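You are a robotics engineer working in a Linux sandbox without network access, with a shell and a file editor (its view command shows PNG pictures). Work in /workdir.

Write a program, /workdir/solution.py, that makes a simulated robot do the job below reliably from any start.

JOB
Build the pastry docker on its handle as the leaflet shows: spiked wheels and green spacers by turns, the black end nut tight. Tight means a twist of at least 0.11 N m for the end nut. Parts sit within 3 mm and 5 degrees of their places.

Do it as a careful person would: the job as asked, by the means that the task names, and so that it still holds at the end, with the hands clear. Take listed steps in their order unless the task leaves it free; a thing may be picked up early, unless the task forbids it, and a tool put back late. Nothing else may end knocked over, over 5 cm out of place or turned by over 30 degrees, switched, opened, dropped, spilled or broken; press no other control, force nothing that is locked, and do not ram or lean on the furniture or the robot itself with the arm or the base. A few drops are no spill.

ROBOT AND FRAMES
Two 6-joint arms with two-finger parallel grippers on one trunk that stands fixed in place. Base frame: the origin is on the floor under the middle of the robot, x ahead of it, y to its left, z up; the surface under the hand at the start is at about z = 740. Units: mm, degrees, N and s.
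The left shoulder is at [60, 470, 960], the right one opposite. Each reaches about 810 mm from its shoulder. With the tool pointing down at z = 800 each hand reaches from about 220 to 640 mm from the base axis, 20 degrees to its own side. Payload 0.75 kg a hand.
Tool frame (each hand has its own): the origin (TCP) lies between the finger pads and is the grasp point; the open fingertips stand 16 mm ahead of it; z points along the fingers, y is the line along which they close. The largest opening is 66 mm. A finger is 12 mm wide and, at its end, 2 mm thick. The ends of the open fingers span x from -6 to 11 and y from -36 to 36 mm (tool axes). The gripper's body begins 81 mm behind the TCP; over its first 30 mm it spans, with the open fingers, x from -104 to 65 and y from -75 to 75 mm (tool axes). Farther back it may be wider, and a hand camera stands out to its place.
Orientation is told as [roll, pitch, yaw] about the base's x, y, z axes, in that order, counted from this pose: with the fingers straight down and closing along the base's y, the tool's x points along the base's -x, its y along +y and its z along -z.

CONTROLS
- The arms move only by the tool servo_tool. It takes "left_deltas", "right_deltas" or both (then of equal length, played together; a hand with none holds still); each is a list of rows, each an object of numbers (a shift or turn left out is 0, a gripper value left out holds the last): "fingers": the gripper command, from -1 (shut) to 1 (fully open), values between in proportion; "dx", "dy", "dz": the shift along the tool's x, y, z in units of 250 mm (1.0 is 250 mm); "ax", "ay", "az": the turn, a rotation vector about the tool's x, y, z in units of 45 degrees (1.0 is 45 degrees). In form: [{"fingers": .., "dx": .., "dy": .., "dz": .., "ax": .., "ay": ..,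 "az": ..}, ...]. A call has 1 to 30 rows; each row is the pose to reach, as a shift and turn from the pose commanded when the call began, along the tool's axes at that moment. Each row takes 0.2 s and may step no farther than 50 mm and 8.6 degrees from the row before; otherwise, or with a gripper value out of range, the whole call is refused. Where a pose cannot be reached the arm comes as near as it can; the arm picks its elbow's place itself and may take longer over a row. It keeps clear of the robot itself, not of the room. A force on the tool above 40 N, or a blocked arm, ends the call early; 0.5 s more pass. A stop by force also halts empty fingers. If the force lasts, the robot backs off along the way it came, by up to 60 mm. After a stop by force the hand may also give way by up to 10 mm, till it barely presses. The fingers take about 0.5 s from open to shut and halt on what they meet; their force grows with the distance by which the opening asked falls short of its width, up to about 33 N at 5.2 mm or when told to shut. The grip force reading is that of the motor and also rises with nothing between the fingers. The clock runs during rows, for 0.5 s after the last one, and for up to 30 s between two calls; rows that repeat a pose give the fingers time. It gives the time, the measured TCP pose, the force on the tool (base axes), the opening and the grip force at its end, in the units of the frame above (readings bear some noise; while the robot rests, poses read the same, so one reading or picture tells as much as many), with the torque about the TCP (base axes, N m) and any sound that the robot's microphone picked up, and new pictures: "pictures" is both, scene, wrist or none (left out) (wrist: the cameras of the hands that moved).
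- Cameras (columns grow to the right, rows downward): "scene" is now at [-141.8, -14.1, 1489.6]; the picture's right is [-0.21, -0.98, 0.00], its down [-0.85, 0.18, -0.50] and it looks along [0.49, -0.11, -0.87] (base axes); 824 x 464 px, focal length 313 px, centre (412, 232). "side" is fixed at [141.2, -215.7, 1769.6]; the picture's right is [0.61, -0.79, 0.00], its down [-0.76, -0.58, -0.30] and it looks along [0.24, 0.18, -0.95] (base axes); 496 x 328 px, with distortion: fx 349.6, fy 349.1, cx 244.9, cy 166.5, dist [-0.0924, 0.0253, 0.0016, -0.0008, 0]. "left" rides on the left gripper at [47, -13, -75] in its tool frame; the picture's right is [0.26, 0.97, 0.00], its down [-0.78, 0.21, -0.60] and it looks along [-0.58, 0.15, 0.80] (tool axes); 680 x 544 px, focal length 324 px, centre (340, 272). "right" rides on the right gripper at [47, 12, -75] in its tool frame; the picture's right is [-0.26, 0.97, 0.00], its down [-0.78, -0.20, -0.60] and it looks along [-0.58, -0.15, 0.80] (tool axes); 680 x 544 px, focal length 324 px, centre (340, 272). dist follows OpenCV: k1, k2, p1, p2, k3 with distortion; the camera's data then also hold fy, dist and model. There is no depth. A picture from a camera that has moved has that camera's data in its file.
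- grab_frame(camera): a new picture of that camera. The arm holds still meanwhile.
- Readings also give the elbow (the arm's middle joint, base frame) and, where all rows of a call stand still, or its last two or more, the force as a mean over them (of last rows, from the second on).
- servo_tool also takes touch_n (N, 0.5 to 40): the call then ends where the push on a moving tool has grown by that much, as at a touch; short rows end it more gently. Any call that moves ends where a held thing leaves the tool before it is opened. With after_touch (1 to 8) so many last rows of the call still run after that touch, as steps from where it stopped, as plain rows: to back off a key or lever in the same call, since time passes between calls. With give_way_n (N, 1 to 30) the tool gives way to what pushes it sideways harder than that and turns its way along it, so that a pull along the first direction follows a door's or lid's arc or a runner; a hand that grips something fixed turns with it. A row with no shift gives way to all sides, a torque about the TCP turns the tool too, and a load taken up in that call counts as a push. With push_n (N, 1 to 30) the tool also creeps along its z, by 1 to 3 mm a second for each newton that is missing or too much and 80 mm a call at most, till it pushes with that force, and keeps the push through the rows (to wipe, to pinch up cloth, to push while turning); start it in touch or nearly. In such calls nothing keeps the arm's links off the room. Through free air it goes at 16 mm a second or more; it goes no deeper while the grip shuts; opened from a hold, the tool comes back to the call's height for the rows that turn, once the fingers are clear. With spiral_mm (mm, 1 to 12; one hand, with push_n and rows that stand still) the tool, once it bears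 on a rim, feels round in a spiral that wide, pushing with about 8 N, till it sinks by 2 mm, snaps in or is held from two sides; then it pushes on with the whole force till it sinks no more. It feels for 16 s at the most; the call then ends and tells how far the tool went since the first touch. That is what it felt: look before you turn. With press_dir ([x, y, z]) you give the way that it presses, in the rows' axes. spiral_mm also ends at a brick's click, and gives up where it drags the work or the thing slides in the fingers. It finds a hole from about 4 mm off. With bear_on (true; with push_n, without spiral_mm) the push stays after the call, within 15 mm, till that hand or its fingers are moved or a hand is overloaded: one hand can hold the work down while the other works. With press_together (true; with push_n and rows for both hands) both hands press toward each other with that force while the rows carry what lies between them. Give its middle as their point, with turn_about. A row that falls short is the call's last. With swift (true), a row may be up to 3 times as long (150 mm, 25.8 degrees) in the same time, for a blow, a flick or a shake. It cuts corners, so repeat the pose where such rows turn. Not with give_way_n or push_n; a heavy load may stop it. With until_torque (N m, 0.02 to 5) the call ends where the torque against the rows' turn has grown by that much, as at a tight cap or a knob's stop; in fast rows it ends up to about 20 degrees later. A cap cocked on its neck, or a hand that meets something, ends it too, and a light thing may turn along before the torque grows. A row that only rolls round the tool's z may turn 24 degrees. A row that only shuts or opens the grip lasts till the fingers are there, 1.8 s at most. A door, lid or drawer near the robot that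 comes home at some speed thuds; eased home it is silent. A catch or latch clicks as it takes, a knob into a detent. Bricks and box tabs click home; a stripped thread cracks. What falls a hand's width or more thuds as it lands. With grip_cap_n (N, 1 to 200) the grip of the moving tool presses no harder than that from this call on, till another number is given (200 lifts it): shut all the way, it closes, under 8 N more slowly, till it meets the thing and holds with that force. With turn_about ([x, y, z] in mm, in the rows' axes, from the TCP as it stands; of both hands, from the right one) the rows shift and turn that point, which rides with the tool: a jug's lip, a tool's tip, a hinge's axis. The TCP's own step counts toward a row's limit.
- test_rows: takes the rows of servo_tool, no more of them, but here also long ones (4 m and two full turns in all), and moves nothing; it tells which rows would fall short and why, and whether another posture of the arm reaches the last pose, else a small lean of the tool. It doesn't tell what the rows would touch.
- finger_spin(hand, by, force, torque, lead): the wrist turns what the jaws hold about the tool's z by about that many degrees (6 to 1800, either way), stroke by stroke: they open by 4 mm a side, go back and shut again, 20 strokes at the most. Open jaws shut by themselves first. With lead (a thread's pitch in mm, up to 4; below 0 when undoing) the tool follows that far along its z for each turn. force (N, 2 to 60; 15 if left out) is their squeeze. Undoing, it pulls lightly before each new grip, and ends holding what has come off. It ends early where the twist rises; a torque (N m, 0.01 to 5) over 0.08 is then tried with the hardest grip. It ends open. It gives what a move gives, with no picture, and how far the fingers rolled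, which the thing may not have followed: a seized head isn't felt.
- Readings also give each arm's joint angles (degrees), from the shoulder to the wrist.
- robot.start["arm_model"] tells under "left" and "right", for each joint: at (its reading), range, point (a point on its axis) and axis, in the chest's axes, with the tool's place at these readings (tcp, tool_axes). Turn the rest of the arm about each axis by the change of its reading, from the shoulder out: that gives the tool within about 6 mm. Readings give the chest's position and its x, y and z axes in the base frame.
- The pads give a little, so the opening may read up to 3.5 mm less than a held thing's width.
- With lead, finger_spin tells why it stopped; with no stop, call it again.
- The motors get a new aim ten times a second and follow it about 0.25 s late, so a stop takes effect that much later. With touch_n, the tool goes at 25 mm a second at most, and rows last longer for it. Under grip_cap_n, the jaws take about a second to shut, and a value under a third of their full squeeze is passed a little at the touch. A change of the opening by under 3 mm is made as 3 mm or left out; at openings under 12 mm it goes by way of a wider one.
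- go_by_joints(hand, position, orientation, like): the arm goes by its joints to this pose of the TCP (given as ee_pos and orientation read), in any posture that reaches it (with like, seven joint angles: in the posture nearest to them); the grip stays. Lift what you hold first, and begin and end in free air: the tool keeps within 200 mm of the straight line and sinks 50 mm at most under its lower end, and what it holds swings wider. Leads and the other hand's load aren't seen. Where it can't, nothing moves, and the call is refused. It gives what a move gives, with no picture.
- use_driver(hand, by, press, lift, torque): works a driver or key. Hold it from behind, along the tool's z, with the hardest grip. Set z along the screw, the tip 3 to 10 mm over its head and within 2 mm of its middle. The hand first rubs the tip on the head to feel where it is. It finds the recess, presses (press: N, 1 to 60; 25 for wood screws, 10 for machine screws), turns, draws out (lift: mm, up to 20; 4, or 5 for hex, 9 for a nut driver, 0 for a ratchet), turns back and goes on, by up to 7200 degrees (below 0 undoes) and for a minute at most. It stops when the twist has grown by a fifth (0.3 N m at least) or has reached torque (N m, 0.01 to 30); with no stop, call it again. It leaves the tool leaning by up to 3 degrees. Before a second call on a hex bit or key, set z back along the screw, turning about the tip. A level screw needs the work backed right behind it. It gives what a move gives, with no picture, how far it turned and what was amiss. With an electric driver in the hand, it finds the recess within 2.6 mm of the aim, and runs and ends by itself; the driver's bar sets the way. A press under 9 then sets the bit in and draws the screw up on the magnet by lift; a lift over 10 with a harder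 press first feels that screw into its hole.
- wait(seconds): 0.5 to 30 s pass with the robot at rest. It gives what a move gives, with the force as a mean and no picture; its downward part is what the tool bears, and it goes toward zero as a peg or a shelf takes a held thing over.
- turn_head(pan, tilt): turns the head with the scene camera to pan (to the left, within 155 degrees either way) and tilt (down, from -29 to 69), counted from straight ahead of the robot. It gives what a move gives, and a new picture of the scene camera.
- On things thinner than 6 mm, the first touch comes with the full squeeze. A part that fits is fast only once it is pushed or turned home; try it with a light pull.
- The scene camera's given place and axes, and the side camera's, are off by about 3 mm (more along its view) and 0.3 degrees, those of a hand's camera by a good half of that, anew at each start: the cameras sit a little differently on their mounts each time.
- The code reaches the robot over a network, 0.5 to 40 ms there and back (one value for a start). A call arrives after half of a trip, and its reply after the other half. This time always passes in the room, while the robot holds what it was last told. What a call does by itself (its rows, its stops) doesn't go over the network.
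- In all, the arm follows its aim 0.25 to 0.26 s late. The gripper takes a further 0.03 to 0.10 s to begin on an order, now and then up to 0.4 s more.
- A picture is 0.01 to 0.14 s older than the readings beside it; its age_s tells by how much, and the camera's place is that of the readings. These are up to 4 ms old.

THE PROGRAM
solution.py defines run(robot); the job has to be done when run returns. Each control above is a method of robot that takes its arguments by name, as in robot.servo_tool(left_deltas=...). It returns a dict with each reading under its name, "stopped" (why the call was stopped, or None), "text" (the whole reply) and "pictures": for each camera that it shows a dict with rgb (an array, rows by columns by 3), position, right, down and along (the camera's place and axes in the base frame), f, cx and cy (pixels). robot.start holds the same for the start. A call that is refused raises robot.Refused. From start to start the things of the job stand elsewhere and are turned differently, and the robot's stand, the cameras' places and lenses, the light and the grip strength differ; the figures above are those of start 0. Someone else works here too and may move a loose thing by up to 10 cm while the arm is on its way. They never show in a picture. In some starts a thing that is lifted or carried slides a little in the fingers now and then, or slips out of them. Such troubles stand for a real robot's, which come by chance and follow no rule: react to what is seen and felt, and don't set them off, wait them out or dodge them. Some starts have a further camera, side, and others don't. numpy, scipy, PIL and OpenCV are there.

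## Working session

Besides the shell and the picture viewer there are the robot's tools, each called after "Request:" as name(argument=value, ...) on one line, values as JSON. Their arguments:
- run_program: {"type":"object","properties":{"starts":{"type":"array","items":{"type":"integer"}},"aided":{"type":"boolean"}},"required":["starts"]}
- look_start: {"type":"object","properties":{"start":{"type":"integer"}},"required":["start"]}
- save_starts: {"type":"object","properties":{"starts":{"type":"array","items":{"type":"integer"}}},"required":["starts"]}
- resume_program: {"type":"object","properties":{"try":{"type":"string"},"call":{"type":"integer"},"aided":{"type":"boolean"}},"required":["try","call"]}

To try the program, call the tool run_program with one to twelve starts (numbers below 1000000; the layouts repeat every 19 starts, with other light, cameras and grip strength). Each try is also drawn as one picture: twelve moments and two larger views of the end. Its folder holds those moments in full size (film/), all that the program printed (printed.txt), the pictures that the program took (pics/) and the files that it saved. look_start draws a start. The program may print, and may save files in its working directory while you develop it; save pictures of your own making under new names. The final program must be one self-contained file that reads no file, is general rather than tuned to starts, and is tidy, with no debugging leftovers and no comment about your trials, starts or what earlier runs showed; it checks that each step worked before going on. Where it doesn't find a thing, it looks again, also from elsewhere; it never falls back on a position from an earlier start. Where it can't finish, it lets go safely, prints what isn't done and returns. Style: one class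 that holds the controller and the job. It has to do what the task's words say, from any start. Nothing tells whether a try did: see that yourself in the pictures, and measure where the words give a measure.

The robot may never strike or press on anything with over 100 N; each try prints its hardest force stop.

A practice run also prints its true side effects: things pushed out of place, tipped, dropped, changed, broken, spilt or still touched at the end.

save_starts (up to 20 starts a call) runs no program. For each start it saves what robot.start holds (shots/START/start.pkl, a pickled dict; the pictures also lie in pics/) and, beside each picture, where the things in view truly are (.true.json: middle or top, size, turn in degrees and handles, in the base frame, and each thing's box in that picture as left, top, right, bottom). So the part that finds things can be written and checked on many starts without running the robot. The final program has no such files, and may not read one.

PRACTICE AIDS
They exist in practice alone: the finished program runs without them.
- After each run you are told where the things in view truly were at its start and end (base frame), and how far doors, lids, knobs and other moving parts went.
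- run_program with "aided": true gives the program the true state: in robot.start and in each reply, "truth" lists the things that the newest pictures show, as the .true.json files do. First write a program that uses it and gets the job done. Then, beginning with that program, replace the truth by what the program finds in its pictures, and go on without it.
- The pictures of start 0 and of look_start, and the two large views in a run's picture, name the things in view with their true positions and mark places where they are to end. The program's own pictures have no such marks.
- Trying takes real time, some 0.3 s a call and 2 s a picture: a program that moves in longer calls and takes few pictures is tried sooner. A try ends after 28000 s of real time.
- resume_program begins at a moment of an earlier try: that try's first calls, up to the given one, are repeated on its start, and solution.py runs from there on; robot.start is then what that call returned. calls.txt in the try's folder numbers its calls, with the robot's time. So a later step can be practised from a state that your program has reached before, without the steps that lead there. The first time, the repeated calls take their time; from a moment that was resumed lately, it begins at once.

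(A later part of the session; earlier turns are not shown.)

```bash
cd /workdir && wc -l src/*.py && cat src/10_head.py && cat src/20_kin.py
```

```text
  172 src/10_head.py
  180 src/20_kin.py
  499 src/30_vision.py
  117 src/40_plan.py
  347 src/50_job.py
 1315 total
"""Builds the pastry docker: five wheels and four spacers by turns, then the end nut.

The hand cameras find the parts and the cradle by their outlines. Every picture also corrects an
estimate of how far the joints truly are from their readings, so all poses in the job are true
poses in one map. Lengths are in mm, angles in degrees, poses are 4 x 4 matrices.
"""
from types import SimpleNamespace as Record

import cv2
import numpy as np
from scipy import ndimage


# ---------------------------------------------------------------- geometry

def rotation(vector):
    return cv2.Rodrigues(np.radians(np.asarray(vector, float)))[0]


def rotation_vector(matrix):
    return np.degrees(cv2.Rodrigues(np.ascontiguousarray(matrix[:3, :3]))[0].ravel())


def pose(place=(0, 0, 0), axes=np.eye(3)):
    result = np.eye(4)
    result[:3, :3], result[:3, 3] = axes, place
    return result


def inverse(frame):
    return pose(-frame[:3, :3].T @ frame[:3, 3], frame[:3, :3].T)


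def carry(frame, points):
    return np.asarray(points, float) @ frame[:3, :3].T + frame[:3, 3]


def nudged(frame, shift=(0, 0, 0), turn=(0, 0, 0)):
    """The pose shifted and turned about its own origin, both along the outer axes."""
    return pose(frame[:3, 3] + shift, rotation(turn) @ frame[:3, :3])


def difference(frame, other):
    """The shift and turn that take the other pose to this one."""
    return np.r_[frame[:3, 3] - other[:3, 3], rotation_vector(frame[:3, :3] @ other[:3, :3].T)]


def tool_axes(yaw, pitch=0.0, roll=0.0):
    return (rotation((0, 0, yaw)) @ rotation((0, pitch, 0)) @ rotation((roll, 0, 0))
            @ np.diag([-1.0, 1.0, -1.0]))


def heading(vector):
    return np.degrees(np.arctan2(vector[1], vector[0]))


def lathe(profile, sides=32):
    """Corners of a body of revolution about z, from (radius, height) pairs."""
    angle = np.arange(sides) * 2 * np.pi / sides
    return np.vstack([np.c_[r * np.cos(angle), r * np.sin(angle), np.full(sides, z)] for r, z in profile])


def box(xs, ys, zs):
    return np.array([(x, y, z) for x in xs for y in ys for z in zs], float)


def slab(xs, ys, zs):
    """Points all over a rectangle at some heights, too close together for a rod to pass between them."""
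    return box(*(np.linspace(low, high, int((high - low) / 8) + 2) for low, high in (xs, ys)), zs)


def lying(points):
    """A body of revolution about z laid along x."""
    return points[:, [2, 0, 1]]


def gap_to_box(points, corners):
    outside = np.maximum(corners.min(axis=0) - points, points - corners.max(axis=0))
    return np.linalg.norm(np.maximum(outside, 0), axis=1).min()


def gap_to_post(points, radius, height):
    return np.hypot(np.maximum(np.hypot(points[:, 0], points[:, 1]) - radius, 0),
                    np.maximum(points[:, 2] - height, 0)).min()


# ---------------------------------------------------------------- the robot and the kit

TABLE = 740.0
HANDS = ("right", "left")
JOINTS = [0, 1, 3, 4, 5, 6]                 # the joints that move, among the seven that are read
# How far friction leaves each joint behind its command, turning back and forth, and per 100 mm of reach.
FRICTION = np.array([[-0.04, -1.6, -0.2, -0.28, -0.4, 0.0], [0.15, 0.59, 0.54, -0.08, 0.05, 0.22]])
FRICTION_BY_REACH = np.array([[0, -0.52, 0.2, 0, 0, 0], [0, -0.18, 0.14, 0, 0, 0]])
REACH = 591.0                               # from the shoulder to the wrist
FULL_OPENING = 66.0
FINGERTIP = 16.0
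TRAVEL_HEIGHT = 915.0                       # the fingertips pass over the axle
HOVER = 60.0                                # how far over a grasp the hand first looks
SURVEY = {"left": [(290, 190, 990, -10, 20), (400, 130, 950, -20, 0), (310, 60, 960, -25, 12)],
          "right": [(290, -340, 990, 0, 22), (420, -290, 960, 10, 0), (300, -150, 980, 0, 20)]}
SECOND_SURVEY = {"left": [(250, 120, 900, 10, 8), (440, 230, 920, 15, 0), (440, 30, 930, -40, -10)],
                 "right": [(260, -220, 900, 20, 8), (300, -420, 930, -25, 0), (450, -200, 930, 25, 0)]}
STROKE = 162.0                              # how far the wrist turns the nut, to either side
DECK = box((-300, 177), (-700, 700), (0, 834))          # the robot's own front, behind the table
HAND = np.vstack([slab((-17, 17), (-76, 76), (-74, -92, -112)), slab((-28, 28), (-45, 45), (-81, -112)),
                  lathe([(5, -69), (11, -74), (13, -81), (11, -88)], 10) + (53, 12, 0),     # the right camera
                  slab((-107, -30), (-22, 22), (-97, -140)), lathe([(37, z) for z in (-127, -160, -190, -225)], 12)])

# Outlines are unions of convex bodies. A part's origin is the middle of its underside.
SPIKE = lying(lathe([(2.9, 18.4), (1.0, 26.9)], 12)) + (0, 0, 5)
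# To find a kind of part: the shade in which it stands out, how far off its rough place may be (blur), the
# shares of it that have to be shown and supported by edges, and how freely and how truly its tilt is fitted.
# To take it: the opening, its place along the pads (seat), and how far the hand may miss that (play).
KINDS = {
    "wheel": Record(radius=27.0, height=10.0, shade="bright", blur=3.0, shown=0.65, support=0.5,
                    lean=3.0, tilt_floor=0.7, opening=66.0, seat=4.3, play=1.8,
                    bodies=[lathe([(18.5, 0), (18.9, 0.4), (18.9, 9.6), (18.5, 10)], 48)]
                    + [SPIKE @ rotation((0, 0, 30 * k)).T for k in range(12)]),
    "spacer": Record(radius=9.5, height=10.0, shade="green", blur=7.0, shown=0.85, support=0.72,
                     lean=0.3, tilt_floor=6.0, opening=36.0, seat=4.3, play=1.8,
                     bodies=[lathe([(9.1, 0), (9.5, 0.4), (9.5, 9.6), (9.1, 10)])]),
    "nut": Record(radius=12.5, height=16.0, shade="dark", blur=11.0, shown=0.85, support=0.72,
                  lean=0.3, tilt_floor=6.0, opening=42.0, seat=0.5, play=0.9,
                  bodies=[lathe([(12.25, 0), (12.25, 8.5), (11.8, 12.3), (7, 15.3), (1, 16)])]),
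}
ORDER = ["wheel", "spacer"] * 4 + ["wheel", "nut"]
TWIST, TWIST_MARGIN, IDLE_TWIST = 0.11, 0.06, 0.06      # N m: tight, to spare, and the wrist's own friction
ATTEMPTS = 8

# The cradle's origin is on the table under the axle; its x runs along the handle.
COLLAR, SHOULDER, NUT_SEAT, AXLE_TIP = 34.0, 125.0, 126.0, 133.0
LOWEST_RELEASE = 49.0                       # much lower than this, the palm would meet the axle's tip
LEAFLET_FOOT, LEAFLET_LEAN = 215.0, 0.36    # the leaflet stands at least this far behind the axle
CRADLE = [box((-25.2, 192), (-32, 32), (0, 10)), box((97.3, 188), (-24.1, 24.1), (10, 80.8))]
STUDS = [lathe([(3.05, 10.3)], 24) + place for place in box((-11.3, 76.6), (-23.2, 23.2), (0,))]
HANDLE = [lying(lathe([(12, 72), (12, 177)], 16)) + (0, 0, 77), lying(lathe([(4, 43), (4, 75)], 8)) + (0, 0, 77),
          lathe([(4, 20), (4, 80)], 8) + (47, 0, 0), lathe([(4, 20), (4, AXLE_TIP)], 12)]


def drum(name):
    """The cylinder that a part just fits into."""
    return lathe([(KINDS[name].radius, 0), (KINDS[name].radius, KINDS[name].height)])


def finger_bodies(opening):
    """The two finger blades, then the two finger roots, in the tool frame."""
    blade = np.array([(9.4, -0.3, 16), (-0.4, -0.3, 16), (9.4, 1.6, 16), (-0.4, 1.6, 16), (19.5, 4.9, -38),
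                      (19.5, 27.7, -38), (-27, 7.1, -58), (-27, 25, -58)])
    root = box((-27, 27), (5.5, 29), (-42, -66))
    return [(body + (0, opening / 2, 0)) * (1, side, 1) for body in (blade, root) for side in (-1, 1)]


class Setback(Exception):
    """A step of the job did not work."""


class DockerBuilder:
    """The controller of both arms and the job that they do."""

    def __init__(self, robot):
        self.robot = robot
        self.arms = {hand: self.make_arm(hand) for hand in HANDS}
        self.note(robot.start)
        # The map: joint errors of both arms, the cradle's x, y and yaw, then x and y of each part.
        self.state, self.covariance = np.zeros(15), np.zeros((15, 15))
        self.cradle_found, self.state_at_axle, self.tip = False, None, np.zeros(3)
        self.parts, self.stack, self.doubts = [], [], []
        self.nut, self.twist = None, 0.0    # the nut's pose once it is on the axle, and the twist that it bore
        for arm in self.arms.values():
            arm.command = arm.motors
            self.start_estimate(arm)

    # ------------------------------------------------------------ kinematics

    def make_arm(self, hand):
        start = self.robot.start
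        model = start["arm_model"][hand]
        chest = pose(start["chest position"], np.array(start["chest axes"]).T)
        axes = np.array(model["axis"])[JOINTS] @ chest[:3, :3].T
        left, _, right = np.linalg.svd(np.array(model["tool_axes"]).T)
        arm = Record(hand=hand, side=1 if hand == "left" else -1, zero=np.array(model["at"])[JOINTS],
                     limits=np.array(model["range"])[JOINTS], points=carry(chest, model["point"])[JOINTS],
                     axes=axes / np.linalg.norm(axes, axis=1)[:, None], home=chest @ pose(model["tcp"], left @ right),
                     errors=slice(6 * HANDS.index(hand), 6 * HANDS.index(hand) + 6),
                     trim=np.zeros(6), held=None, fingers=1.0)
        arm.shoulder = arm.points[1]
        arm.wrist = carry(inverse(arm.home), arm.points[4])
        arm.given_mount = inverse(self.read_pose(start, hand)) @ self.camera_pose(start["pictures"][hand])
        arm.mount = arm.given_mount
        return arm

    @staticmethod
    def read_pose(reply, hand):
        roll, pitch, yaw = reply[hand + "_orientation"]
        return pose(reply[hand + "_ee_pos"], tool_axes(yaw, pitch, roll))

    @staticmethod
    def camera_pose(picture):
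        left, _, right = np.linalg.svd(np.array([picture["right"], picture["down"], picture["along"]]).T)
        return pose(picture["position"], left @ right)

    @staticmethod
    def forward(arm, joints, about=None):
        """The tool's pose and, per degree of each joint, the motion of a point that rides on it."""
        frame, axes, points = np.eye(4), np.zeros((6, 3)), np.zeros((6, 3))
        for k, angle in enumerate(joints - arm.zero):
            axes[k], points[k] = frame[:3, :3] @ arm.axes[k], carry(frame, arm.points[k])
            turn = rotation(arm.axes[k] * angle)
            frame = frame @ pose(arm.points[k] - turn @ arm.points[k], turn)
        tool = frame @ arm.home
        lever = (tool[:3, 3] if about is None else about) - points
        return tool, np.vstack([np.radians(np.cross(axes, lever)).T, axes.T])

    def solve(self, arm, goal, seed):
        """The joint angles near the seed that give a pose, or None."""
        joints = np.array(seed, float)
        for _ in range(40):
            tool, jacobian = self.forward(arm, joints)
            miss = difference(goal, tool)
            if np.abs(miss).max() < 0.01:
                return joints
            step = np.linalg.solve(jacobian.T @ jacobian + 1e-5 * np.eye(6), jacobian.T @ miss)
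            joints += step / max(1.0, np.abs(step[:5]).max() / 15, abs(step[5]) / 45)
            joints[2] = max(joints[2], 14.0)
        return None

    def motors_for(self, arm, goal):
        """The motor angles that put the tool at a true pose, or None where that is out of easy reach."""
        wrist = carry(goal, arm.wrist) - arm.shoulder
        if not 170 < np.linalg.norm(wrist) < REACH:
            return None
        swing = -arm.side * heading(wrist)
        joints = self.solve(arm, goal, (swing, 30, 70, 0, 80, swing + arm.side * heading(-goal[:3, 0])))
        if joints is None:
            return None
        joints[5] = (joints[5] + 180) % 360 - 180
        motors = joints - self.state[arm.errors]
        inside = (motors > arm.limits[:, 0] + 4) & (motors < arm.limits[:, 1] - 4)
        return motors if inside.all() and abs(motors[3]) < 80 and motors[4] > 20 else None

    def tool(self, arm, motors=None):
        """The tool's true pose."""
        return self.forward(arm, (arm.motors if motors is None else motors) + self.state[arm.errors])[0]

    # ------------------------------------------------------------ motion

    def note(self, reply):
        self.reply = reply
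        for hand, arm in self.arms.items():
            rough = np.array(reply[hand + "_joint angles"], float)[JOINTS]
            exact = self.solve(arm, self.read_pose(reply, hand), rough)
            arm.motors = rough if exact is None else exact
            arm.opening, arm.squeeze = reply[hand + "_opening"], reply[hand + "_grasp_force"]
            arm.force = np.array(reply[hand + "_wrist_force"], float)
            arm.twist = reply[hand + "_wrist_torque"][2]
        return reply

    def lead(self, arm, motors, way):
        """By how much the command has to be ahead of each joint to move it one way (1, -1) or leave it (0)."""
        reach = np.linalg.norm((carry(self.forward(arm, motors)[0], arm.wrist) - arm.shoulder)[:2])
        back, forth = FRICTION + FRICTION_BY_REACH * (reach - 450) / 100
        return (forth + back + way * (forth - back)) / 2 + arm.trim

    def play(self, arm, rows, command, **options):
        """Plays rows that end at a command. Tells whether a stop that was asked for ended them."""
        rows = [dict(row, fingers=float(arm.fingers)) for row in rows]
        stopped = self.note(self.robot.servo_tool(**{arm.hand + "_deltas": rows}, **options))["stopped"]
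        arm.command = arm.motors if stopped else command
        if arm.held and arm.opening < 2 * KINDS[arm.held.kind].radius - 9:
            name, arm.held = arm.held.kind, None
            raise Setback(f"the {name} slipped out of the {arm.hand} hand")
        if stopped and not options:
            raise Setback(f"the {arm.hand} arm was stopped")
        return bool(stopped)

    def send(self, arm, commands):
        """Commands a list of motor angles, one row each where a row may be that long."""
        steps, last = [], arm.command
        for command in commands:
            gap = difference(self.forward(arm, command)[0], self.forward(arm, last)[0])
            count = int(max(np.linalg.norm(gap[:3]) / 46, np.linalg.norm(gap[3:]) / 8.1)) + 1
            steps += list(np.linspace(last, command, count + 1)[1:])
            last = command
        for first in range(0, len(steps), 30):
            origin, rows = inverse(self.forward(arm, arm.command)[0]), []
            for command in steps[first:first + 30]:
                step = origin @ self.forward(arm, command)[0]
                numbers = np.r_[step[:3, 3] / 250, rotation_vector(step) / 45]
                rows.append(dict(zip(("dx", "dy", "dz", "ax", "ay", "az"), numbers.tolist())))
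            self.play(arm, rows, command)

    def follow(self, arm, path, settle=0):
        """Drives the motors through a list of angles, leading every joint by its friction."""
        reached, way, commands = arm.motors, np.zeros(6), []
        for goal in path:
            turning = np.abs(goal - reached) > 0.05
            way, reached = np.where(turning, np.sign(goal - reached), way), np.where(turning, goal, reached)
            commands.append(reached + self.lead(arm, reached, way))
        self.send(arm, commands + commands[-1:] * settle)
        arm.trim = np.clip(arm.trim + 0.4 * np.clip(reached - arm.motors, -0.6, 0.6), -1, 1)

    def line(self, arm, motors, goal, pace):
        """Motor angles along a straight line to a true pose, a pace apart."""
        start, errors = self.tool(arm, motors), self.state[arm.errors]
        gap = difference(goal, start)
        count = int(max(np.linalg.norm(gap[:3]) / pace, np.linalg.norm(gap[3:]) / 6)) + 1
        path = []
        for k in range(1, count + 1):
            joints = self.solve(arm, nudged(start, gap[:3] * k / count, gap[3:] * k / count), motors + errors)
            if joints is None:
                raise Setback(f"the {arm.hand} arm cannot reach that far")
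            motors = joints - errors
            path.append(motors)
        return path

    def sweep(self, arm, motors, goal, pace):
        """Motor angles along an even turn of all joints, a pace apart."""
        gap = difference(self.tool(arm, goal), self.tool(arm, motors))
        turn = max(np.linalg.norm(gap[3:]), np.abs(goal - motors).max())
        count = int(max(np.linalg.norm(gap[:3]) / pace, turn / 7)) + 1
        return [motors + (goal - motors) * k / count for k in range(1, count + 1)]

    def slide(self, arm, goal, pace=15.0, settle=0):
        self.follow(arm, self.line(arm, arm.motors, goal, pace), settle)

    def place_exactly(self, arm, goal, within, tries=6):
        """Corrects the tool until it is within (sideways, vertical) mm of the goal."""
        for attempt in range(tries + 1):
            miss = difference(goal, self.tool(arm))
            if np.hypot(*miss[:2]) < within[0] and abs(miss[2]) < within[1] and np.abs(miss[3:]).max() < 1.2:
                return True
            if attempt < tries:
                self.slide(arm, goal, 10.0)
        return False

    def dip(self, arm, depth):
        """The motor angles that lower the tool by the shoulder alone, which keeps it truest sideways."""
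        jacobian = self.forward(arm, arm.motors + self.state[arm.errors])[1]
        return arm.motors - np.eye(6)[1] * depth / jacobian[2, 1]

    def roll(self, arm, angle, pace, **options):
        """Turns the tool about its own z until the last joint is at an angle."""
        turn = angle - arm.command[5]
        count = min(int(abs(turn) / pace) + 1, 30)
        goal = self.forward(arm, arm.command)[0] @ pose(axes=rotation((0, 0, turn)))
        command = self.solve(arm, goal, np.r_[arm.command[:5], angle])
        return self.play(arm, [{"az": turn * k / count / 45} for k in range(1, count + 1)], command, **options)

    def set_fingers(self, arm, opening):
        arm.fingers = 2 * opening / FULL_OPENING - 1
        self.play(arm, [{}], arm.command)
```

```bash
cd /workdir && cat src/30_vision.py
```

```text
    # ------------------------------------------------------------ outlines in a picture

    def make_view(self, arm, picture):
        rgb = np.asarray(picture["rgb"], np.float32)
        motors = self.solve(arm, self.camera_pose(picture) @ inverse(arm.given_mount), arm.motors)
        grey = rgb.mean(axis=2)
        view = Record(rgb=rgb, focal=picture["f"], centre=np.array([picture["cx"], picture["cy"]]),
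                      motors=arm.motors if motors is None else motors,
                      shades={"bright": grey, "dark": -grey, "not_blue": -rgb[..., 2], "any": rgb,
                              "green": rgb[..., 1] - 1.25 * rgb[..., 0] + 120})
        self.aim_view(arm, view)
        return view

    def aim_view(self, arm, view):
        view.tool = self.tool(arm, view.motors)
        view.camera = view.tool @ arm.mount

    @staticmethod
    def project(view, points):
        local = (points - view.camera[:3, 3]) @ view.camera[:3, :3]
        depth = np.maximum(local[..., 2], 1.0)
        return view.centre + view.focal * local[..., :2] / depth[..., None], depth

    def cover(self, view, bodies, margin=0):
        """The mask of the pixels that convex bodies hide."""
        mask = np.zeros(view.rgb.shape[:2], np.uint8)
        for body in bodies:
            pixels, depth = self.project(view, body)
            if (depth > 1).sum() > 2:
                hull = cv2.convexHull(np.round((pixels[depth > 1] - 0.5) * 16).astype(np.int32))
                cv2.fillConvexPoly(mask, hull, 1, shift=4)
        if margin:
            mask = cv2.dilate(mask, cv2.getStructuringElement(cv2.MORPH_ELLIPSE, (2 * margin + 1,) * 2))
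        return mask > 0

    @staticmethod
    def visible(pixels, hidden):
        """Which pixels lie well inside the picture and are not hidden."""
        pixels = np.floor(pixels).astype(int)
        inside = ((pixels >= 5) & (pixels < np.array(hidden.shape[::-1]) - 5)).all(axis=1)
        inside[inside] = ~hidden[pixels[inside, 1], pixels[inside, 0]]
        return inside

    def outline(self, view, bodies, hidden):
        """Points on the visible outer edge of convex bodies, with their pixels and outward normals."""
        points, normals = [np.zeros((0, 3))], [np.zeros((0, 2))]
        for body in bodies:
            pixels, depth = self.project(view, body)
            if depth.min() < 5:
                continue
            first = cv2.convexHull(pixels.astype(np.float32), returnPoints=False)[:, 0]
            second = np.roll(first, -1)
            side = pixels[second] - pixels[first]
            length = np.linalg.norm(side, axis=1) + 1e-9
            ends = np.cumsum(length)
            along = np.arange(0.5, ends[-1], np.clip(ends[-1] / 250, 1.5, 4))
            k = np.searchsorted(ends, along)
            share = 1 - (ends[k] - along) / length[k]
            share = share * depth[first[k]] / (share * depth[first[k]] + (1 - share) * depth[second[k]])
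            points.append(body[first[k]] + (body[second[k]] - body[first[k]]) * share[:, None])
            normals.append(side[k, ::-1] * (1, -1) / length[k, None])
        points, normals = np.vstack(points), np.vstack(normals)
        pixels = self.project(view, points)[0]
        keep = self.visible(pixels + 2 * normals, hidden | self.cover(view, bodies))
        return points[keep], pixels[keep], normals[keep]

    @staticmethod
    def edge_strength(shade, places, normals):
        """By how much, and by what share, a shade falls along normals; of a colour, how it changes."""
        inner, outer = (cv2.remap(shade, (places - 0.5 + way * normals).astype(np.float32), None, cv2.INTER_LINEAR,
                                  borderMode=cv2.BORDER_REPLICATE) for way in (-1, 1))
        fall, level = inner - outer, np.maximum(np.abs(inner), np.abs(outer)) + 10
        if shade.ndim == 3:
            fall, level = np.sqrt(np.mean(fall ** 2, axis=2)), level.mean(axis=2)
        return fall, fall / level

    def find_edges(self, shade, pixels, normals, reach):
        """Along each normal, where the strongest edge lies, and its contrast."""
        steps, rows = np.arange(-reach - 0.5, reach + 0.6, 0.5), np.arange(len(pixels))
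        fall, contrast = self.edge_strength(shade, pixels[:, None] + normals[:, None] * steps[:, None], normals[:, None])
        best = 1 + (fall * (1 - 0.3 * (steps / steps[-1]) ** 2))[:, 1:-1].argmax(axis=1)
        before, peak, after = fall[rows, best - 1], fall[rows, best], fall[rows, best + 1]
        fine = np.clip(0.5 * (before - after) / np.minimum(before - 2 * peak + after, -1e-6), -1, 1)
        return steps[best] + 0.5 * fine, np.where(peak >= 0.9 * np.maximum(before, after), contrast[rows, best], 0)

    def edge_score(self, view, bodies, shifts, shade, hidden):
        """For each of many shifts of some bodies, the share of their outline that has an edge under it."""
        points, _, normals = self.outline(view, bodies, hidden)
        if not len(points):
            return np.zeros(len(shifts))
        places = self.project(view, points + shifts[:, None])[0]
        contrast = np.maximum(self.edge_strength(view.shades[shade], places, normals)[1], 0)
        return np.mean(contrast ** 2 / (contrast ** 2 + 0.1 ** 2), axis=1)

    def fit(self, view, bodies, guess, shade, hidden, spread, reaches=(5, 3, 2, 2)):
        """Moves a model from a guessed pose until its outline lies on the picture's edges.

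        The result holds the pose, the share of the outline that has an edge under it, and what the
        edges alone say about a further shift and turn (information and pull)."""
        frame, swell = guess, 0.0
        prior = np.diag(1 / np.r_[spread, 0.3] ** 2)
        for reach in reaches:
            points, pixels, normals = self.outline(view, [carry(frame, body) for body in bodies], hidden)
            if len(points) < 15:
                return None
            offset, contrast = self.find_edges(view.shades[shade], pixels, normals, reach)
            depth = self.project(view, points)[1]
            slope = np.c_[normals, -((pixels - view.centre) * normals).sum(axis=1) / view.focal]
            slope = slope * (view.focal / depth)[:, None] @ view.camera[:3, :3].T
            jacobian = np.c_[slope, np.radians(np.cross(points - frame[:3, 3], slope)), np.ones(len(points))]
            drift, step = np.r_[difference(frame, guess), swell], np.zeros(7)
            for scale in (reach, 0.5 * reach, 0.3 * reach):
                miss = offset - swell - jacobian @ step
                weight = (contrast > 0.05) / (1 + (miss / scale) ** 2) ** 2 / (0.09 * max(1.0, len(points) / 40))
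                information = jacobian.T @ (jacobian * weight[:, None])
                step = np.linalg.solve(information + prior, jacobian.T @ (weight * (offset - swell)) - prior @ drift)
            miss = offset - swell - jacobian @ step
            frame, swell = nudged(frame, step[:3], step[3:6]), swell + step[6]
        pull = jacobian.T @ (weight * miss)
        share = information[:6, 6] / (information[6, 6] + prior[6, 6])
        support = np.mean((np.abs(miss) < 0.7 + 0.2 * view.focal / depth) & (contrast > 0.05))
        return Record(pose=frame, count=len(points), support=support,
                      information=information[:6, :6] - np.outer(share, information[6, :6]),
                      pull=pull[:6] - share * (pull[6] - prior[6, 6] * swell))

    def best_fit(self, view, bodies, guesses, shifts, shade, hidden, spread):
        """Shifts guessed poses of a model over the picture and fits from the most promising places."""
        starts = []
        for guess in guesses:
            score = self.edge_score(view, [carry(guess, body) for body in bodies], shifts, shade, hidden)
            for _ in range(2):
                shift = shifts[score.argmax()]
                starts.append((score.max(), nudged(guess, shift)))
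                apart = self.project(view, guess[:3, 3] + shifts)[0] - self.project(view, guess[:3, 3] + shift)[0]
                score = score * (np.linalg.norm(apart, axis=1) > 2.5)
        fits = [self.fit(view, bodies, start, shade, hidden, spread, (4, 3, 3, 2, 2))
                for _, start in sorted(starts, key=lambda start: -start[0])[:3]]
        return max(filter(None, fits), key=lambda found: found.support, default=None)

    def calibrate_camera(self, arm, picture):
        """Finds where the camera truly sits on the hand from the outline of the open fingertips."""
        view = self.make_view(arm, picture)
        view.camera = arm.given_mount
        blades = finger_bodies(arm.opening)[:2]
        tips = self.cover(view, [box((-16, 20), (-60, 60), (-15, 22))])
        found = self.fit(view, blades, np.eye(4), "dark", ~tips, (2, 2, 2, 0.1, 0.1, 0.1), (14, 9, 5, 3, 2, 2))
        if found and found.support > 0.6:
            arm.mount = inverse(found.pose) @ arm.given_mount
            return True
        return False

    # ------------------------------------------------------------ finding things

    def hand_cover(self, arm, view, with_part=True):
        bodies = [carry(view.tool, body) for body in finger_bodies(arm.opening)]
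        if arm.held and with_part:
            bodies.append(carry(view.tool @ arm.held.grip, drum(arm.held.kind)))
        return self.cover(view, bodies, 4)

    def stack_top(self):
        return COLLAR + sum(KINDS[name].height for name in self.stack)

    def handle_bodies(self):
        """The handle and what is on its axle, in the cradle's frame."""
        bodies, height = list(HANDLE), COLLAR
        for name in self.stack:
            bodies.append(drum(name) + (0, 0, height))
            height += KINDS[name].height
        return bodies

    def cradle_cover(self, view, bodies, margin):
        return self.cover(view, [carry(self.cradle(), body) for body in bodies if self.cradle_found], margin)

    def table_image(self, view, hidden):
        """The picture as seen from straight above, 1 mm a pixel, with a mask of what is seen well."""
        x, y = np.meshgrid(np.arange(140.0, 760), np.arange(-580.0, 400), indexing="ij")
        points = np.stack([x, y, np.full_like(x, TABLE + 6)], axis=-1)
        pixels, depth = self.project(view, points)
        pixels = (pixels - 0.5).astype(np.float32)
        rgb = cv2.remap(cv2.GaussianBlur(view.rgb, (0, 0), 0.6), pixels, None, cv2.INTER_LINEAR)
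        ray = points - view.camera[:3, 3]
        steep = -ray[..., 2] / np.linalg.norm(ray, axis=-1)
        seen = (cv2.remap((~hidden).astype(np.uint8), pixels, None, cv2.INTER_NEAREST) > 0)
        seen &= (depth > 1) & (steep > 0.5) & (view.focal * steep / depth > 0.45)
        if seen.any():
            grey = rgb.mean(axis=2)
            plain = seen & (grey >= np.median(grey[seen]))
            rgb = rgb / np.maximum(np.median(rgb[plain] / (grey[plain, None] + 1), axis=0), 0.3)
        return Record(rgb=rgb.astype(np.float32), seen=seen, points=points)

    def spot_parts(self, table):
        """Rough (kind, place, yaw) of whatever looks like a wheel, a spacer or the nut."""
        x, y = np.meshgrid(np.arange(-27.0, 28), np.arange(-27.0, 28), indexing="ij")
        radius, angle = np.hypot(x, y), np.arctan2(y, x)

        def mean(image, low, high, wave=1.0):
            ring = (radius >= low) & (radius <= high)
            return cv2.filter2D(image, -1, (ring * wave / ring.sum()).astype(np.float32))

        seen, grey = table.seen.astype(np.float32), table.rgb.mean(axis=2) + 1
        detail = (grey / cv2.GaussianBlur(grey, (0, 0), 3) - 1) * seen
        spikes = mean(detail, 20, 25.5, np.cos(12 * angle)) + 1j * mean(detail, 20, 25.5, np.sin(12 * angle))
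        green = (table.rgb[..., 1] - table.rgb[..., [0, 2]].max(axis=2)) / (table.rgb[..., 1] + 15) * seen
        tint = np.ptp(table.rgb, axis=2) / (grey + 20)
        around = mean(grey * seen, 17, 21) / np.maximum(mean(seen, 17, 21), 0.1)
        scores = {
            "wheel": np.abs(spikes) / np.sqrt(np.abs(mean(detail ** 2, 20, 25.5)) + 4e-4) / 0.3,
            "spacer": (mean(green, 4, 9) - 1.5 * np.abs(mean(green, 15, 19))) / 0.09,
            "nut": (1 - mean(grey, 0, 11) / (around + 1) - mean(tint, 0, 11)) / 0.3,
        }
        spots = []
        for name, score in scores.items():
            score = score * (mean(seen, 0, KINDS[name].radius) > KINDS[name].shown)
            peaks = np.argwhere((score > 1) & (score == ndimage.maximum_filter(score, 31)))
            for i, j in sorted(peaks, key=lambda peak: -score[tuple(peak)])[:10]:
                spots.append((name, table.points[i, j] - (0, 0, 6), np.degrees(np.angle(spikes[i, j])) / 12))
        return spots

    def spot_cradle(self, view, hidden):
        """The rough x, y and yaw of the brown cradle, or None."""
        red, blue = view.rgb[..., 0], view.rgb[..., 2]
        warmth = (red - blue) / (red + blue + 20)
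        brown = np.clip((warmth - np.median(warmth[~hidden])) / 0.12, 0, 1).astype(np.float32)
        brown = cv2.GaussianBlur(np.where(hidden, np.float32(0.5), brown), (0, 0), 2)
        inside = np.vstack([box(range(-18, 90, 12), (-24, 24), (10,)), box(range(104, 185, 16), (-17, 17), (80,))])
        outside = np.vstack([box(range(-18, 90, 12), (-42, 42), (5,)), box((-37,), range(-24, 25, 8), (5,))])
        places = box(np.arange(200, 560, 4), np.arange(-380, 60, 4), (TABLE,))
        best = (0.6, None)
        for yaw in range(-30, 31, 3):
            score = 0
            for points, sign in ((inside, 1), (outside, -1)):
                pixels = self.project(view, places[:, None] + points @ rotation((0, 0, yaw)).T)[0]
                score = score + sign * cv2.remap(brown, pixels.astype(np.float32), None, cv2.INTER_LINEAR,
                                                 borderValue=0.5).mean(axis=1)
            if score.max() > best[0]:
                best = (score.max(), np.r_[places[score.argmax(), :2], yaw])
        return best[1]

    # ------------------------------------------------------------ the map

    def start_estimate(self, arm):
        """Joint errors turn the hand by some degrees, but shift it by little."""
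        shift = self.forward(arm, arm.motors, about=carry(self.tool(arm), (0, 0, -60)))[1][:3]
        information = np.diag(1 / np.array([1.0, 2.5, 3, 3, 3.5, 3.5]) ** 2) + shift.T @ shift / 7 ** 2
        self.covariance[arm.errors, arm.errors] = np.linalg.inv(information)
        arm.last_look = arm.motors
        arm.calibrated = self.calibrate_camera(arm, self.robot.start["pictures"][arm.hand])

    def cradle(self):
        return pose((*self.state[12:14], TABLE), rotation((0, 0, self.state[14])))

    def place_of(self, part):
        return np.r_[self.state[part.slots], TABLE]

    def loosen(self, slots, values, spread):
        """Starts the estimate of a thing's place afresh."""
        self.state[slots] = values
        self.covariance[slots, :] = self.covariance[:, slots] = 0
        self.covariance[slots, slots] = spread ** 2

    def add_part(self, name, place, yaw=0.0):
        size = len(self.state)
        self.state, self.covariance = np.r_[self.state, 0, 0], np.pad(self.covariance, (0, 2))
        part = Record(slots=[size, size + 1], kind=name, yaw=yaw, seen=0, eye=None, solid=False)
        self.loosen(part.slots, place[:2], 60.0)
        self.parts.append(part)
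        return part

    def drop_part(self, part):
        self.parts = [other for other in self.parts if other is not part]

    def update_map(self, arm, view, sightings):
        """The map as corrected by fitted poses, each given as (slots, fit, least error in 6 axes).

        A sighting without slots only says that its thing lies on the table. The result also tells
        how badly each sighting disagrees with the corrected map, and where it then lies."""
        self.aim_view(arm, view)
        seen = [inverse(view.tool) @ found.pose for _, found, _ in sightings]
        prior, state = self.state.copy(), self.state.copy()
        for _ in range(4):
            information, pull, misfits, poses = np.zeros_like(self.covariance), np.zeros_like(state), [], []
            joints = view.motors + state[arm.errors]
            for (slots, found, floor), local in zip(sightings, seen):
                measured = self.forward(arm, joints)[0] @ local
                x, y, yaw = np.r_[state[slots], np.r_[measured[:2, 3], heading(measured[:3, 0])][len(slots):]]
                miss = difference(pose((x, y, TABLE), rotation((0, 0, yaw))), measured)
                jacobian = np.zeros((6, len(state)))
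                jacobian[:, arm.errors] = -self.forward(arm, joints, about=measured[:3, 3])[1]
                jacobian[[0, 1, 5][:len(slots)], slots] = 1
                floor = np.array(floor, float)
                floor[[0, 1, 5][len(slots):]] = 1e3
                soften = np.linalg.inv(np.eye(6) + found.information * np.square(floor))
                weight = soften @ found.information
                force = soften @ found.pull - weight @ miss
                information += jacobian.T @ weight @ jacobian
                pull += jacobian.T @ force
                misfits.append(force @ np.linalg.solve(weight + 1e-3 * np.eye(6), force))
                poses.append(measured)
            covariance = np.linalg.solve(np.eye(len(state)) + self.covariance @ information, self.covariance)
            state = prior + covariance @ (pull + information @ (state - prior))
        return Record(state=state, covariance=(covariance + covariance.T) / 2, misfits=misfits, poses=poses)

    def adopt(self, arm, view, update):
        self.state, self.covariance = update.state, update.covariance
        self.aim_view(arm, view)

    @staticmethod
    def shifts_round(view, place, blur):
        """Shifts of a rough place along the table, about a pixel apart, at three distances from the camera."""
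        ray = place - view.camera[:3, 3]
        steps = np.arange(-blur, blur + 0.1, np.linalg.norm(ray) / 250)
        return np.vstack([box(steps, steps, (0,)) + ray * share for share in (-0.04, 0, 0.04)])

    def fit_part(self, view, name, place, yaw, hidden):
        """The fitted outline of a part that lies near a rough place, or None where there is none."""
        kind, distance = KINDS[name], np.linalg.norm(place - view.camera[:3, 3])
        shifts = self.shifts_round(view, place, kind.blur)
        found = self.best_fit(view, kind.bodies, [pose(place, rotation((0, 0, yaw)))], shifts, kind.shade, hidden,
                              (0.04 * distance,) * 3 + (kind.lean, kind.lean, 5))
        if not found or found.support < kind.support or abs(found.pose[2, 3] - TABLE) > 0.1 * distance:
            return None
        shown = self.visible(self.project(view, carry(found.pose, drum(name)))[0], hidden)
        return found if shown.mean() > kind.shown else None

    def find_parts(self, arm, view, table, hidden):
        """The parts whose outlines fit the picture and that lie on one table with each other."""
        finds = []
        for name, place, yaw in self.spot_parts(table):
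            found = self.fit_part(view, name, place, yaw, hidden)
            if found:
                floor = 0.2 + np.linalg.norm(place - view.camera[:3, 3]) / 700
                finds.append(Record(kind=name, fit=found, floor=(floor,) * 3 + (KINDS[name].tilt_floor,) * 3))
        while finds:
            level = self.update_map(arm, view, [([], find.fit, find.floor) for find in finds])
            if max(level.misfits) < 16:
                eye = (self.forward(arm, view.motors + level.state[arm.errors])[0] @ arm.mount)[:3, 3]
                for find, frame in zip(finds, level.poses):
                    ray = frame[:3, 3] - eye
                    find.place = (eye + ray * (TABLE - eye[2]) / ray[2])[:2]
                break
            del finds[int(np.argmax(level.misfits))]
        return finds

    def match(self, finds):
        """Gives each find its part in the map, allowing for one small common shift, or a new part."""
        known, best = list(self.parts), (0.0, {})
        gaps = {(i, j): self.place_of(part)[:2] - find.place for i, find in enumerate(finds)
                for j, part in enumerate(known) if part.kind == find.kind}
        for shift in gaps.values():
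            pairs = {}
            for i, j in sorted(gaps, key=lambda pair: np.linalg.norm(gaps[pair] - shift)):
                near = np.linalg.norm(gaps[i, j] - shift) < KINDS[finds[i].kind].radius + 8
                if near and i not in pairs and j not in pairs.values():
                    pairs[i] = j
            score = len(pairs) - (np.linalg.norm(shift) / 30) ** 2
            best = max(best, (score, pairs), key=lambda option: option[0])
        for i, find in enumerate(finds):
            find.part = known[best[1][i]] if i in best[1] else self.add_part(find.kind, find.place)

    @staticmethod
    def count_sighting(part, view, yaw):
        """Unlike a drawing on the leaflet, a solid part is at one place from two points of view."""
        part.yaw, part.seen = yaw, part.seen + 1
        part.eye = view.camera[:3, 3] if part.eye is None else part.eye
        part.solid |= np.linalg.norm(view.camera[:3, 3] - part.eye) > 70

    def see_parts(self, arm, view, hidden):
        """Finds the loose parts in a picture, matches them to the map and corrects it."""
        table = self.table_image(view, hidden)
        finds = self.find_parts(arm, view, table, hidden)
        self.match(finds)
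        while finds:
            update = self.update_map(arm, view, [(find.part.slots, find.fit, find.floor) for find in finds])
            worst = finds[int(np.argmax(update.misfits))]
            if max(update.misfits) < 25:
                self.adopt(arm, view, update)
                for find, frame in zip(finds, update.poses):
                    self.count_sighting(find.part, view, heading(frame[:3, 0]))
                break
            if worst.part.seen:
                worst.part.seen, worst.part.eye = 0, None
                self.loosen(worst.part.slots, worst.place, 60.0)
            else:
                finds = [find for find in finds if find is not worst]
                self.drop_part(worst.part)
        clear = cv2.erode(table.seen.astype(np.uint8), np.ones((61, 61), np.uint8), borderValue=0)
        for part in self.parts:
            i, j = np.round(self.place_of(part) - table.points[0, 0])[:2].astype(int)
            in_view = 0 <= i < clear.shape[0] and 0 <= j < clear.shape[1] and clear[i, j]
            if in_view and not any(find.part is part for find in finds):
                part.seen = min(part.seen, 2) - 1
                if part.seen <= 0:
                    self.drop_part(part)
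        return [find.part for find in finds]

    def see_cradle(self, arm, view, hidden):
        """Fits the cradle's four brass studs, then its base, and corrects the map. Tells whether that worked."""
        slots, blur, yaws = [12, 13, 14], 10, (0,)
        if not self.cradle_found:
            rough, blur, yaws = self.spot_cradle(view, hidden), 32, (-6, -4, -2, 0, 2, 4, 6)
            if rough is None:
                return False
            self.loosen(slots, rough, 60.0)
        guesses = [nudged(self.cradle(), turn=(0, 0, yaw)) for yaw in yaws]
        studs = self.best_fit(view, STUDS, guesses, self.shifts_round(view, guesses[0][:3, 3], blur), "bright", hidden,
                              (8, 8, 8, 1.5, 1.5, 3))
        self.stud_score = studs and studs.support
        if not studs or studs.support < 0.8:
            return False
        if not self.visible(self.project(view, carry(studs.pose, np.vstack(STUDS)))[0], hidden).all():
            return False
        hidden = hidden | self.cover(view, [carry(studs.pose, body) for body in CRADLE[1:] + self.handle_bodies()], 5)
        base = self.fit(view, CRADLE[:1], studs.pose, "not_blue", hidden, (1, 1, 2, 1, 1, 1), (3, 2, 2))
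        fits = [studs, base] if base and base.support > 0.7 else [studs]
        update = self.update_map(arm, view, [(slots, found, (0.2, 0.2, 0.4, 0.2, 0.2, 0.1)) for found in fits])
        self.stud_score = studs.support, base and base.support, *update.misfits
        if max(update.misfits) > 40:
            return False
        self.adopt(arm, view, update)
        self.cradle_found = True
        return True

    def see_tip(self, arm, view):
        """Finds the axle's tip, which has some play, from above: an even disc inside the shaft's shoulder."""
        face, shoulder, inside = (carry(self.cradle(), lathe(profile)) for profile in (
            [(2.0, AXLE_TIP)], [(3.95, SHOULDER)], [(0.7, AXLE_TIP), (1.4, AXLE_TIP)]))
        shifts = box(np.arange(-9, 9.1, 0.2), np.arange(-9, 9.1, 0.2), (0,))
        nothing = np.zeros(view.rgb.shape[:2], bool)
        pixels = self.project(view, inside[::4] + shifts[:, None])[0] - 0.5
        grey = cv2.remap(view.shades["bright"], pixels.astype(np.float32), None, cv2.INTER_LINEAR)
        even = 1 / (1 + (grey.std(axis=1) / (grey.mean(axis=1) + 10) / 0.08) ** 2)
        disc = np.maximum(*(self.edge_score(view, [face], shifts, shade, nothing) for shade in ("bright", "dark")))
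        score = even * (disc + self.edge_score(view, [shoulder], shifts, "any", nothing)) / 2
        self.tip_score = score.max(), score[np.linalg.norm(shifts - shifts[score.argmax()], axis=1) > 1.2].max()
        if score.max() > 0.35:
            self.tip = shifts[score.argmax()]
        return score.max() > 0.35

    def see_between_fingers(self, arm, view, name, guess):
        """The pose of a part that is between the fingers, where it may have slid from a guessed pose, or None."""
        kind, hidden, axes = KINDS[name], self.hand_cover(arm, view, with_part=False), view.tool[:3, :3]
        across = np.arange(-0.8, 0.9, 0.4) if arm.held else np.arange(-4, 4.1, 0.5)
        shifts = box(np.arange(-6, 6.1, 0.4), across, (-2, 0, 2, 4)) @ axes.T
        turns = box((0,), (-9, 0, 9), (-3, 0, 3)) @ axes.T if name == "wheel" else [(0, 0, 0)]
        found = self.best_fit(view, kind.bodies, [nudged(guess, turn=turn) for turn in turns], shifts, "any", hidden,
                              (1.5, 1.5, 1.5, kind.lean, kind.lean, 3))
        self.held_score = found and found.support
        return found.pose if found and found.support > 0.6 else None

    def see_held(self, arm, view):
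        """Measures how the held part sits in the fingers. Tells whether that worked."""
        seen = self.see_between_fingers(arm, view, arm.held.kind, view.tool @ arm.held.grip)
        if seen is not None:
            arm.held.grip = inverse(view.tool) @ seen
        return seen is not None

    def sample(self, view, points):
        pixels = self.project(view, points)[0][None] - 0.5
        return cv2.remap(view.rgb, pixels.astype(np.float32), None, cv2.INTER_LINEAR)[0]

    def see_on_stack(self, arm, view, name):
        """Whether a part of a kind lies round the axle, right on top of the stack."""
        place = self.on_axle(self.stack_top())
        shaft = carry(self.cradle(), lathe([(5, self.stack_top() + KINDS[name].height), (6, AXLE_TIP)])) + self.tip
        guesses = [pose(place, rotation((0, 0, yaw))) for yaw in range(0, 30 if name == "wheel" else 1, 3)]
        found = self.best_fit(view, KINDS[name].bodies, guesses, self.shifts_round(view, place, 4, 0.01),
                              "any" if name == "wheel" else KINDS[name].shade,
                              self.hand_cover(arm, view) | self.cover(view, [shaft]), (3, 3, 3, 1.5, 1.5, 3))
        self.stack_score = found and (found.support, *(found.pose[:3, 3] - place))
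        return bool(found) and found.support > 0.66 and np.abs(found.pose[:3, 3] - place).max() < 5.5

    def came_along(self, arm, before, after):
        """Whether the top wheel moved with the hand between two pictures, rather than staying behind."""
        points = self.on_axle(self.stack_top() - 3) + lathe([(r, 0) for r in np.arange(16, 29, 0.5)], 240)
        for view in (before, after):
            points = points[self.visible(self.project(view, points)[0], self.hand_cover(arm, view))]
        seen = self.sample(before, points).ravel()
        carried = carry(after.tool @ inverse(before.tool), points)
        along, behind = (np.corrcoef(seen, self.sample(after, places).ravel())[0, 1] for places in (carried, points))
        self.along_score = along, behind
        return along > behind

    def snap(self, arm):
        return self.make_view(arm, self.robot.grab_frame(camera=arm.hand)["pictures"][arm.hand])

    def look(self, arm):
        """Takes a picture with a hand's camera and brings the map up to date with it."""
        view = self.snap(arm)
        travel = np.abs(view.motors - arm.last_look)
        drift = np.full(len(self.state), 0.5 ** 2)
        drift[:15] = 0
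        drift[arm.errors] = 0.03 ** 2 + (0.02 * np.minimum(travel, 40)) ** 2 + (0.01 * np.linalg.norm(travel[:5])) ** 2
        self.covariance += np.diag(drift)
        arm.last_look = view.motors
        hand = self.hand_cover(arm, view)
        view.parts = self.see_parts(arm, view, hand | self.cradle_cover(view, CRADLE + self.handle_bodies(), 2))
        view.shows_cradle = not arm.held and self.see_cradle(arm, view, hand)
        return view
```

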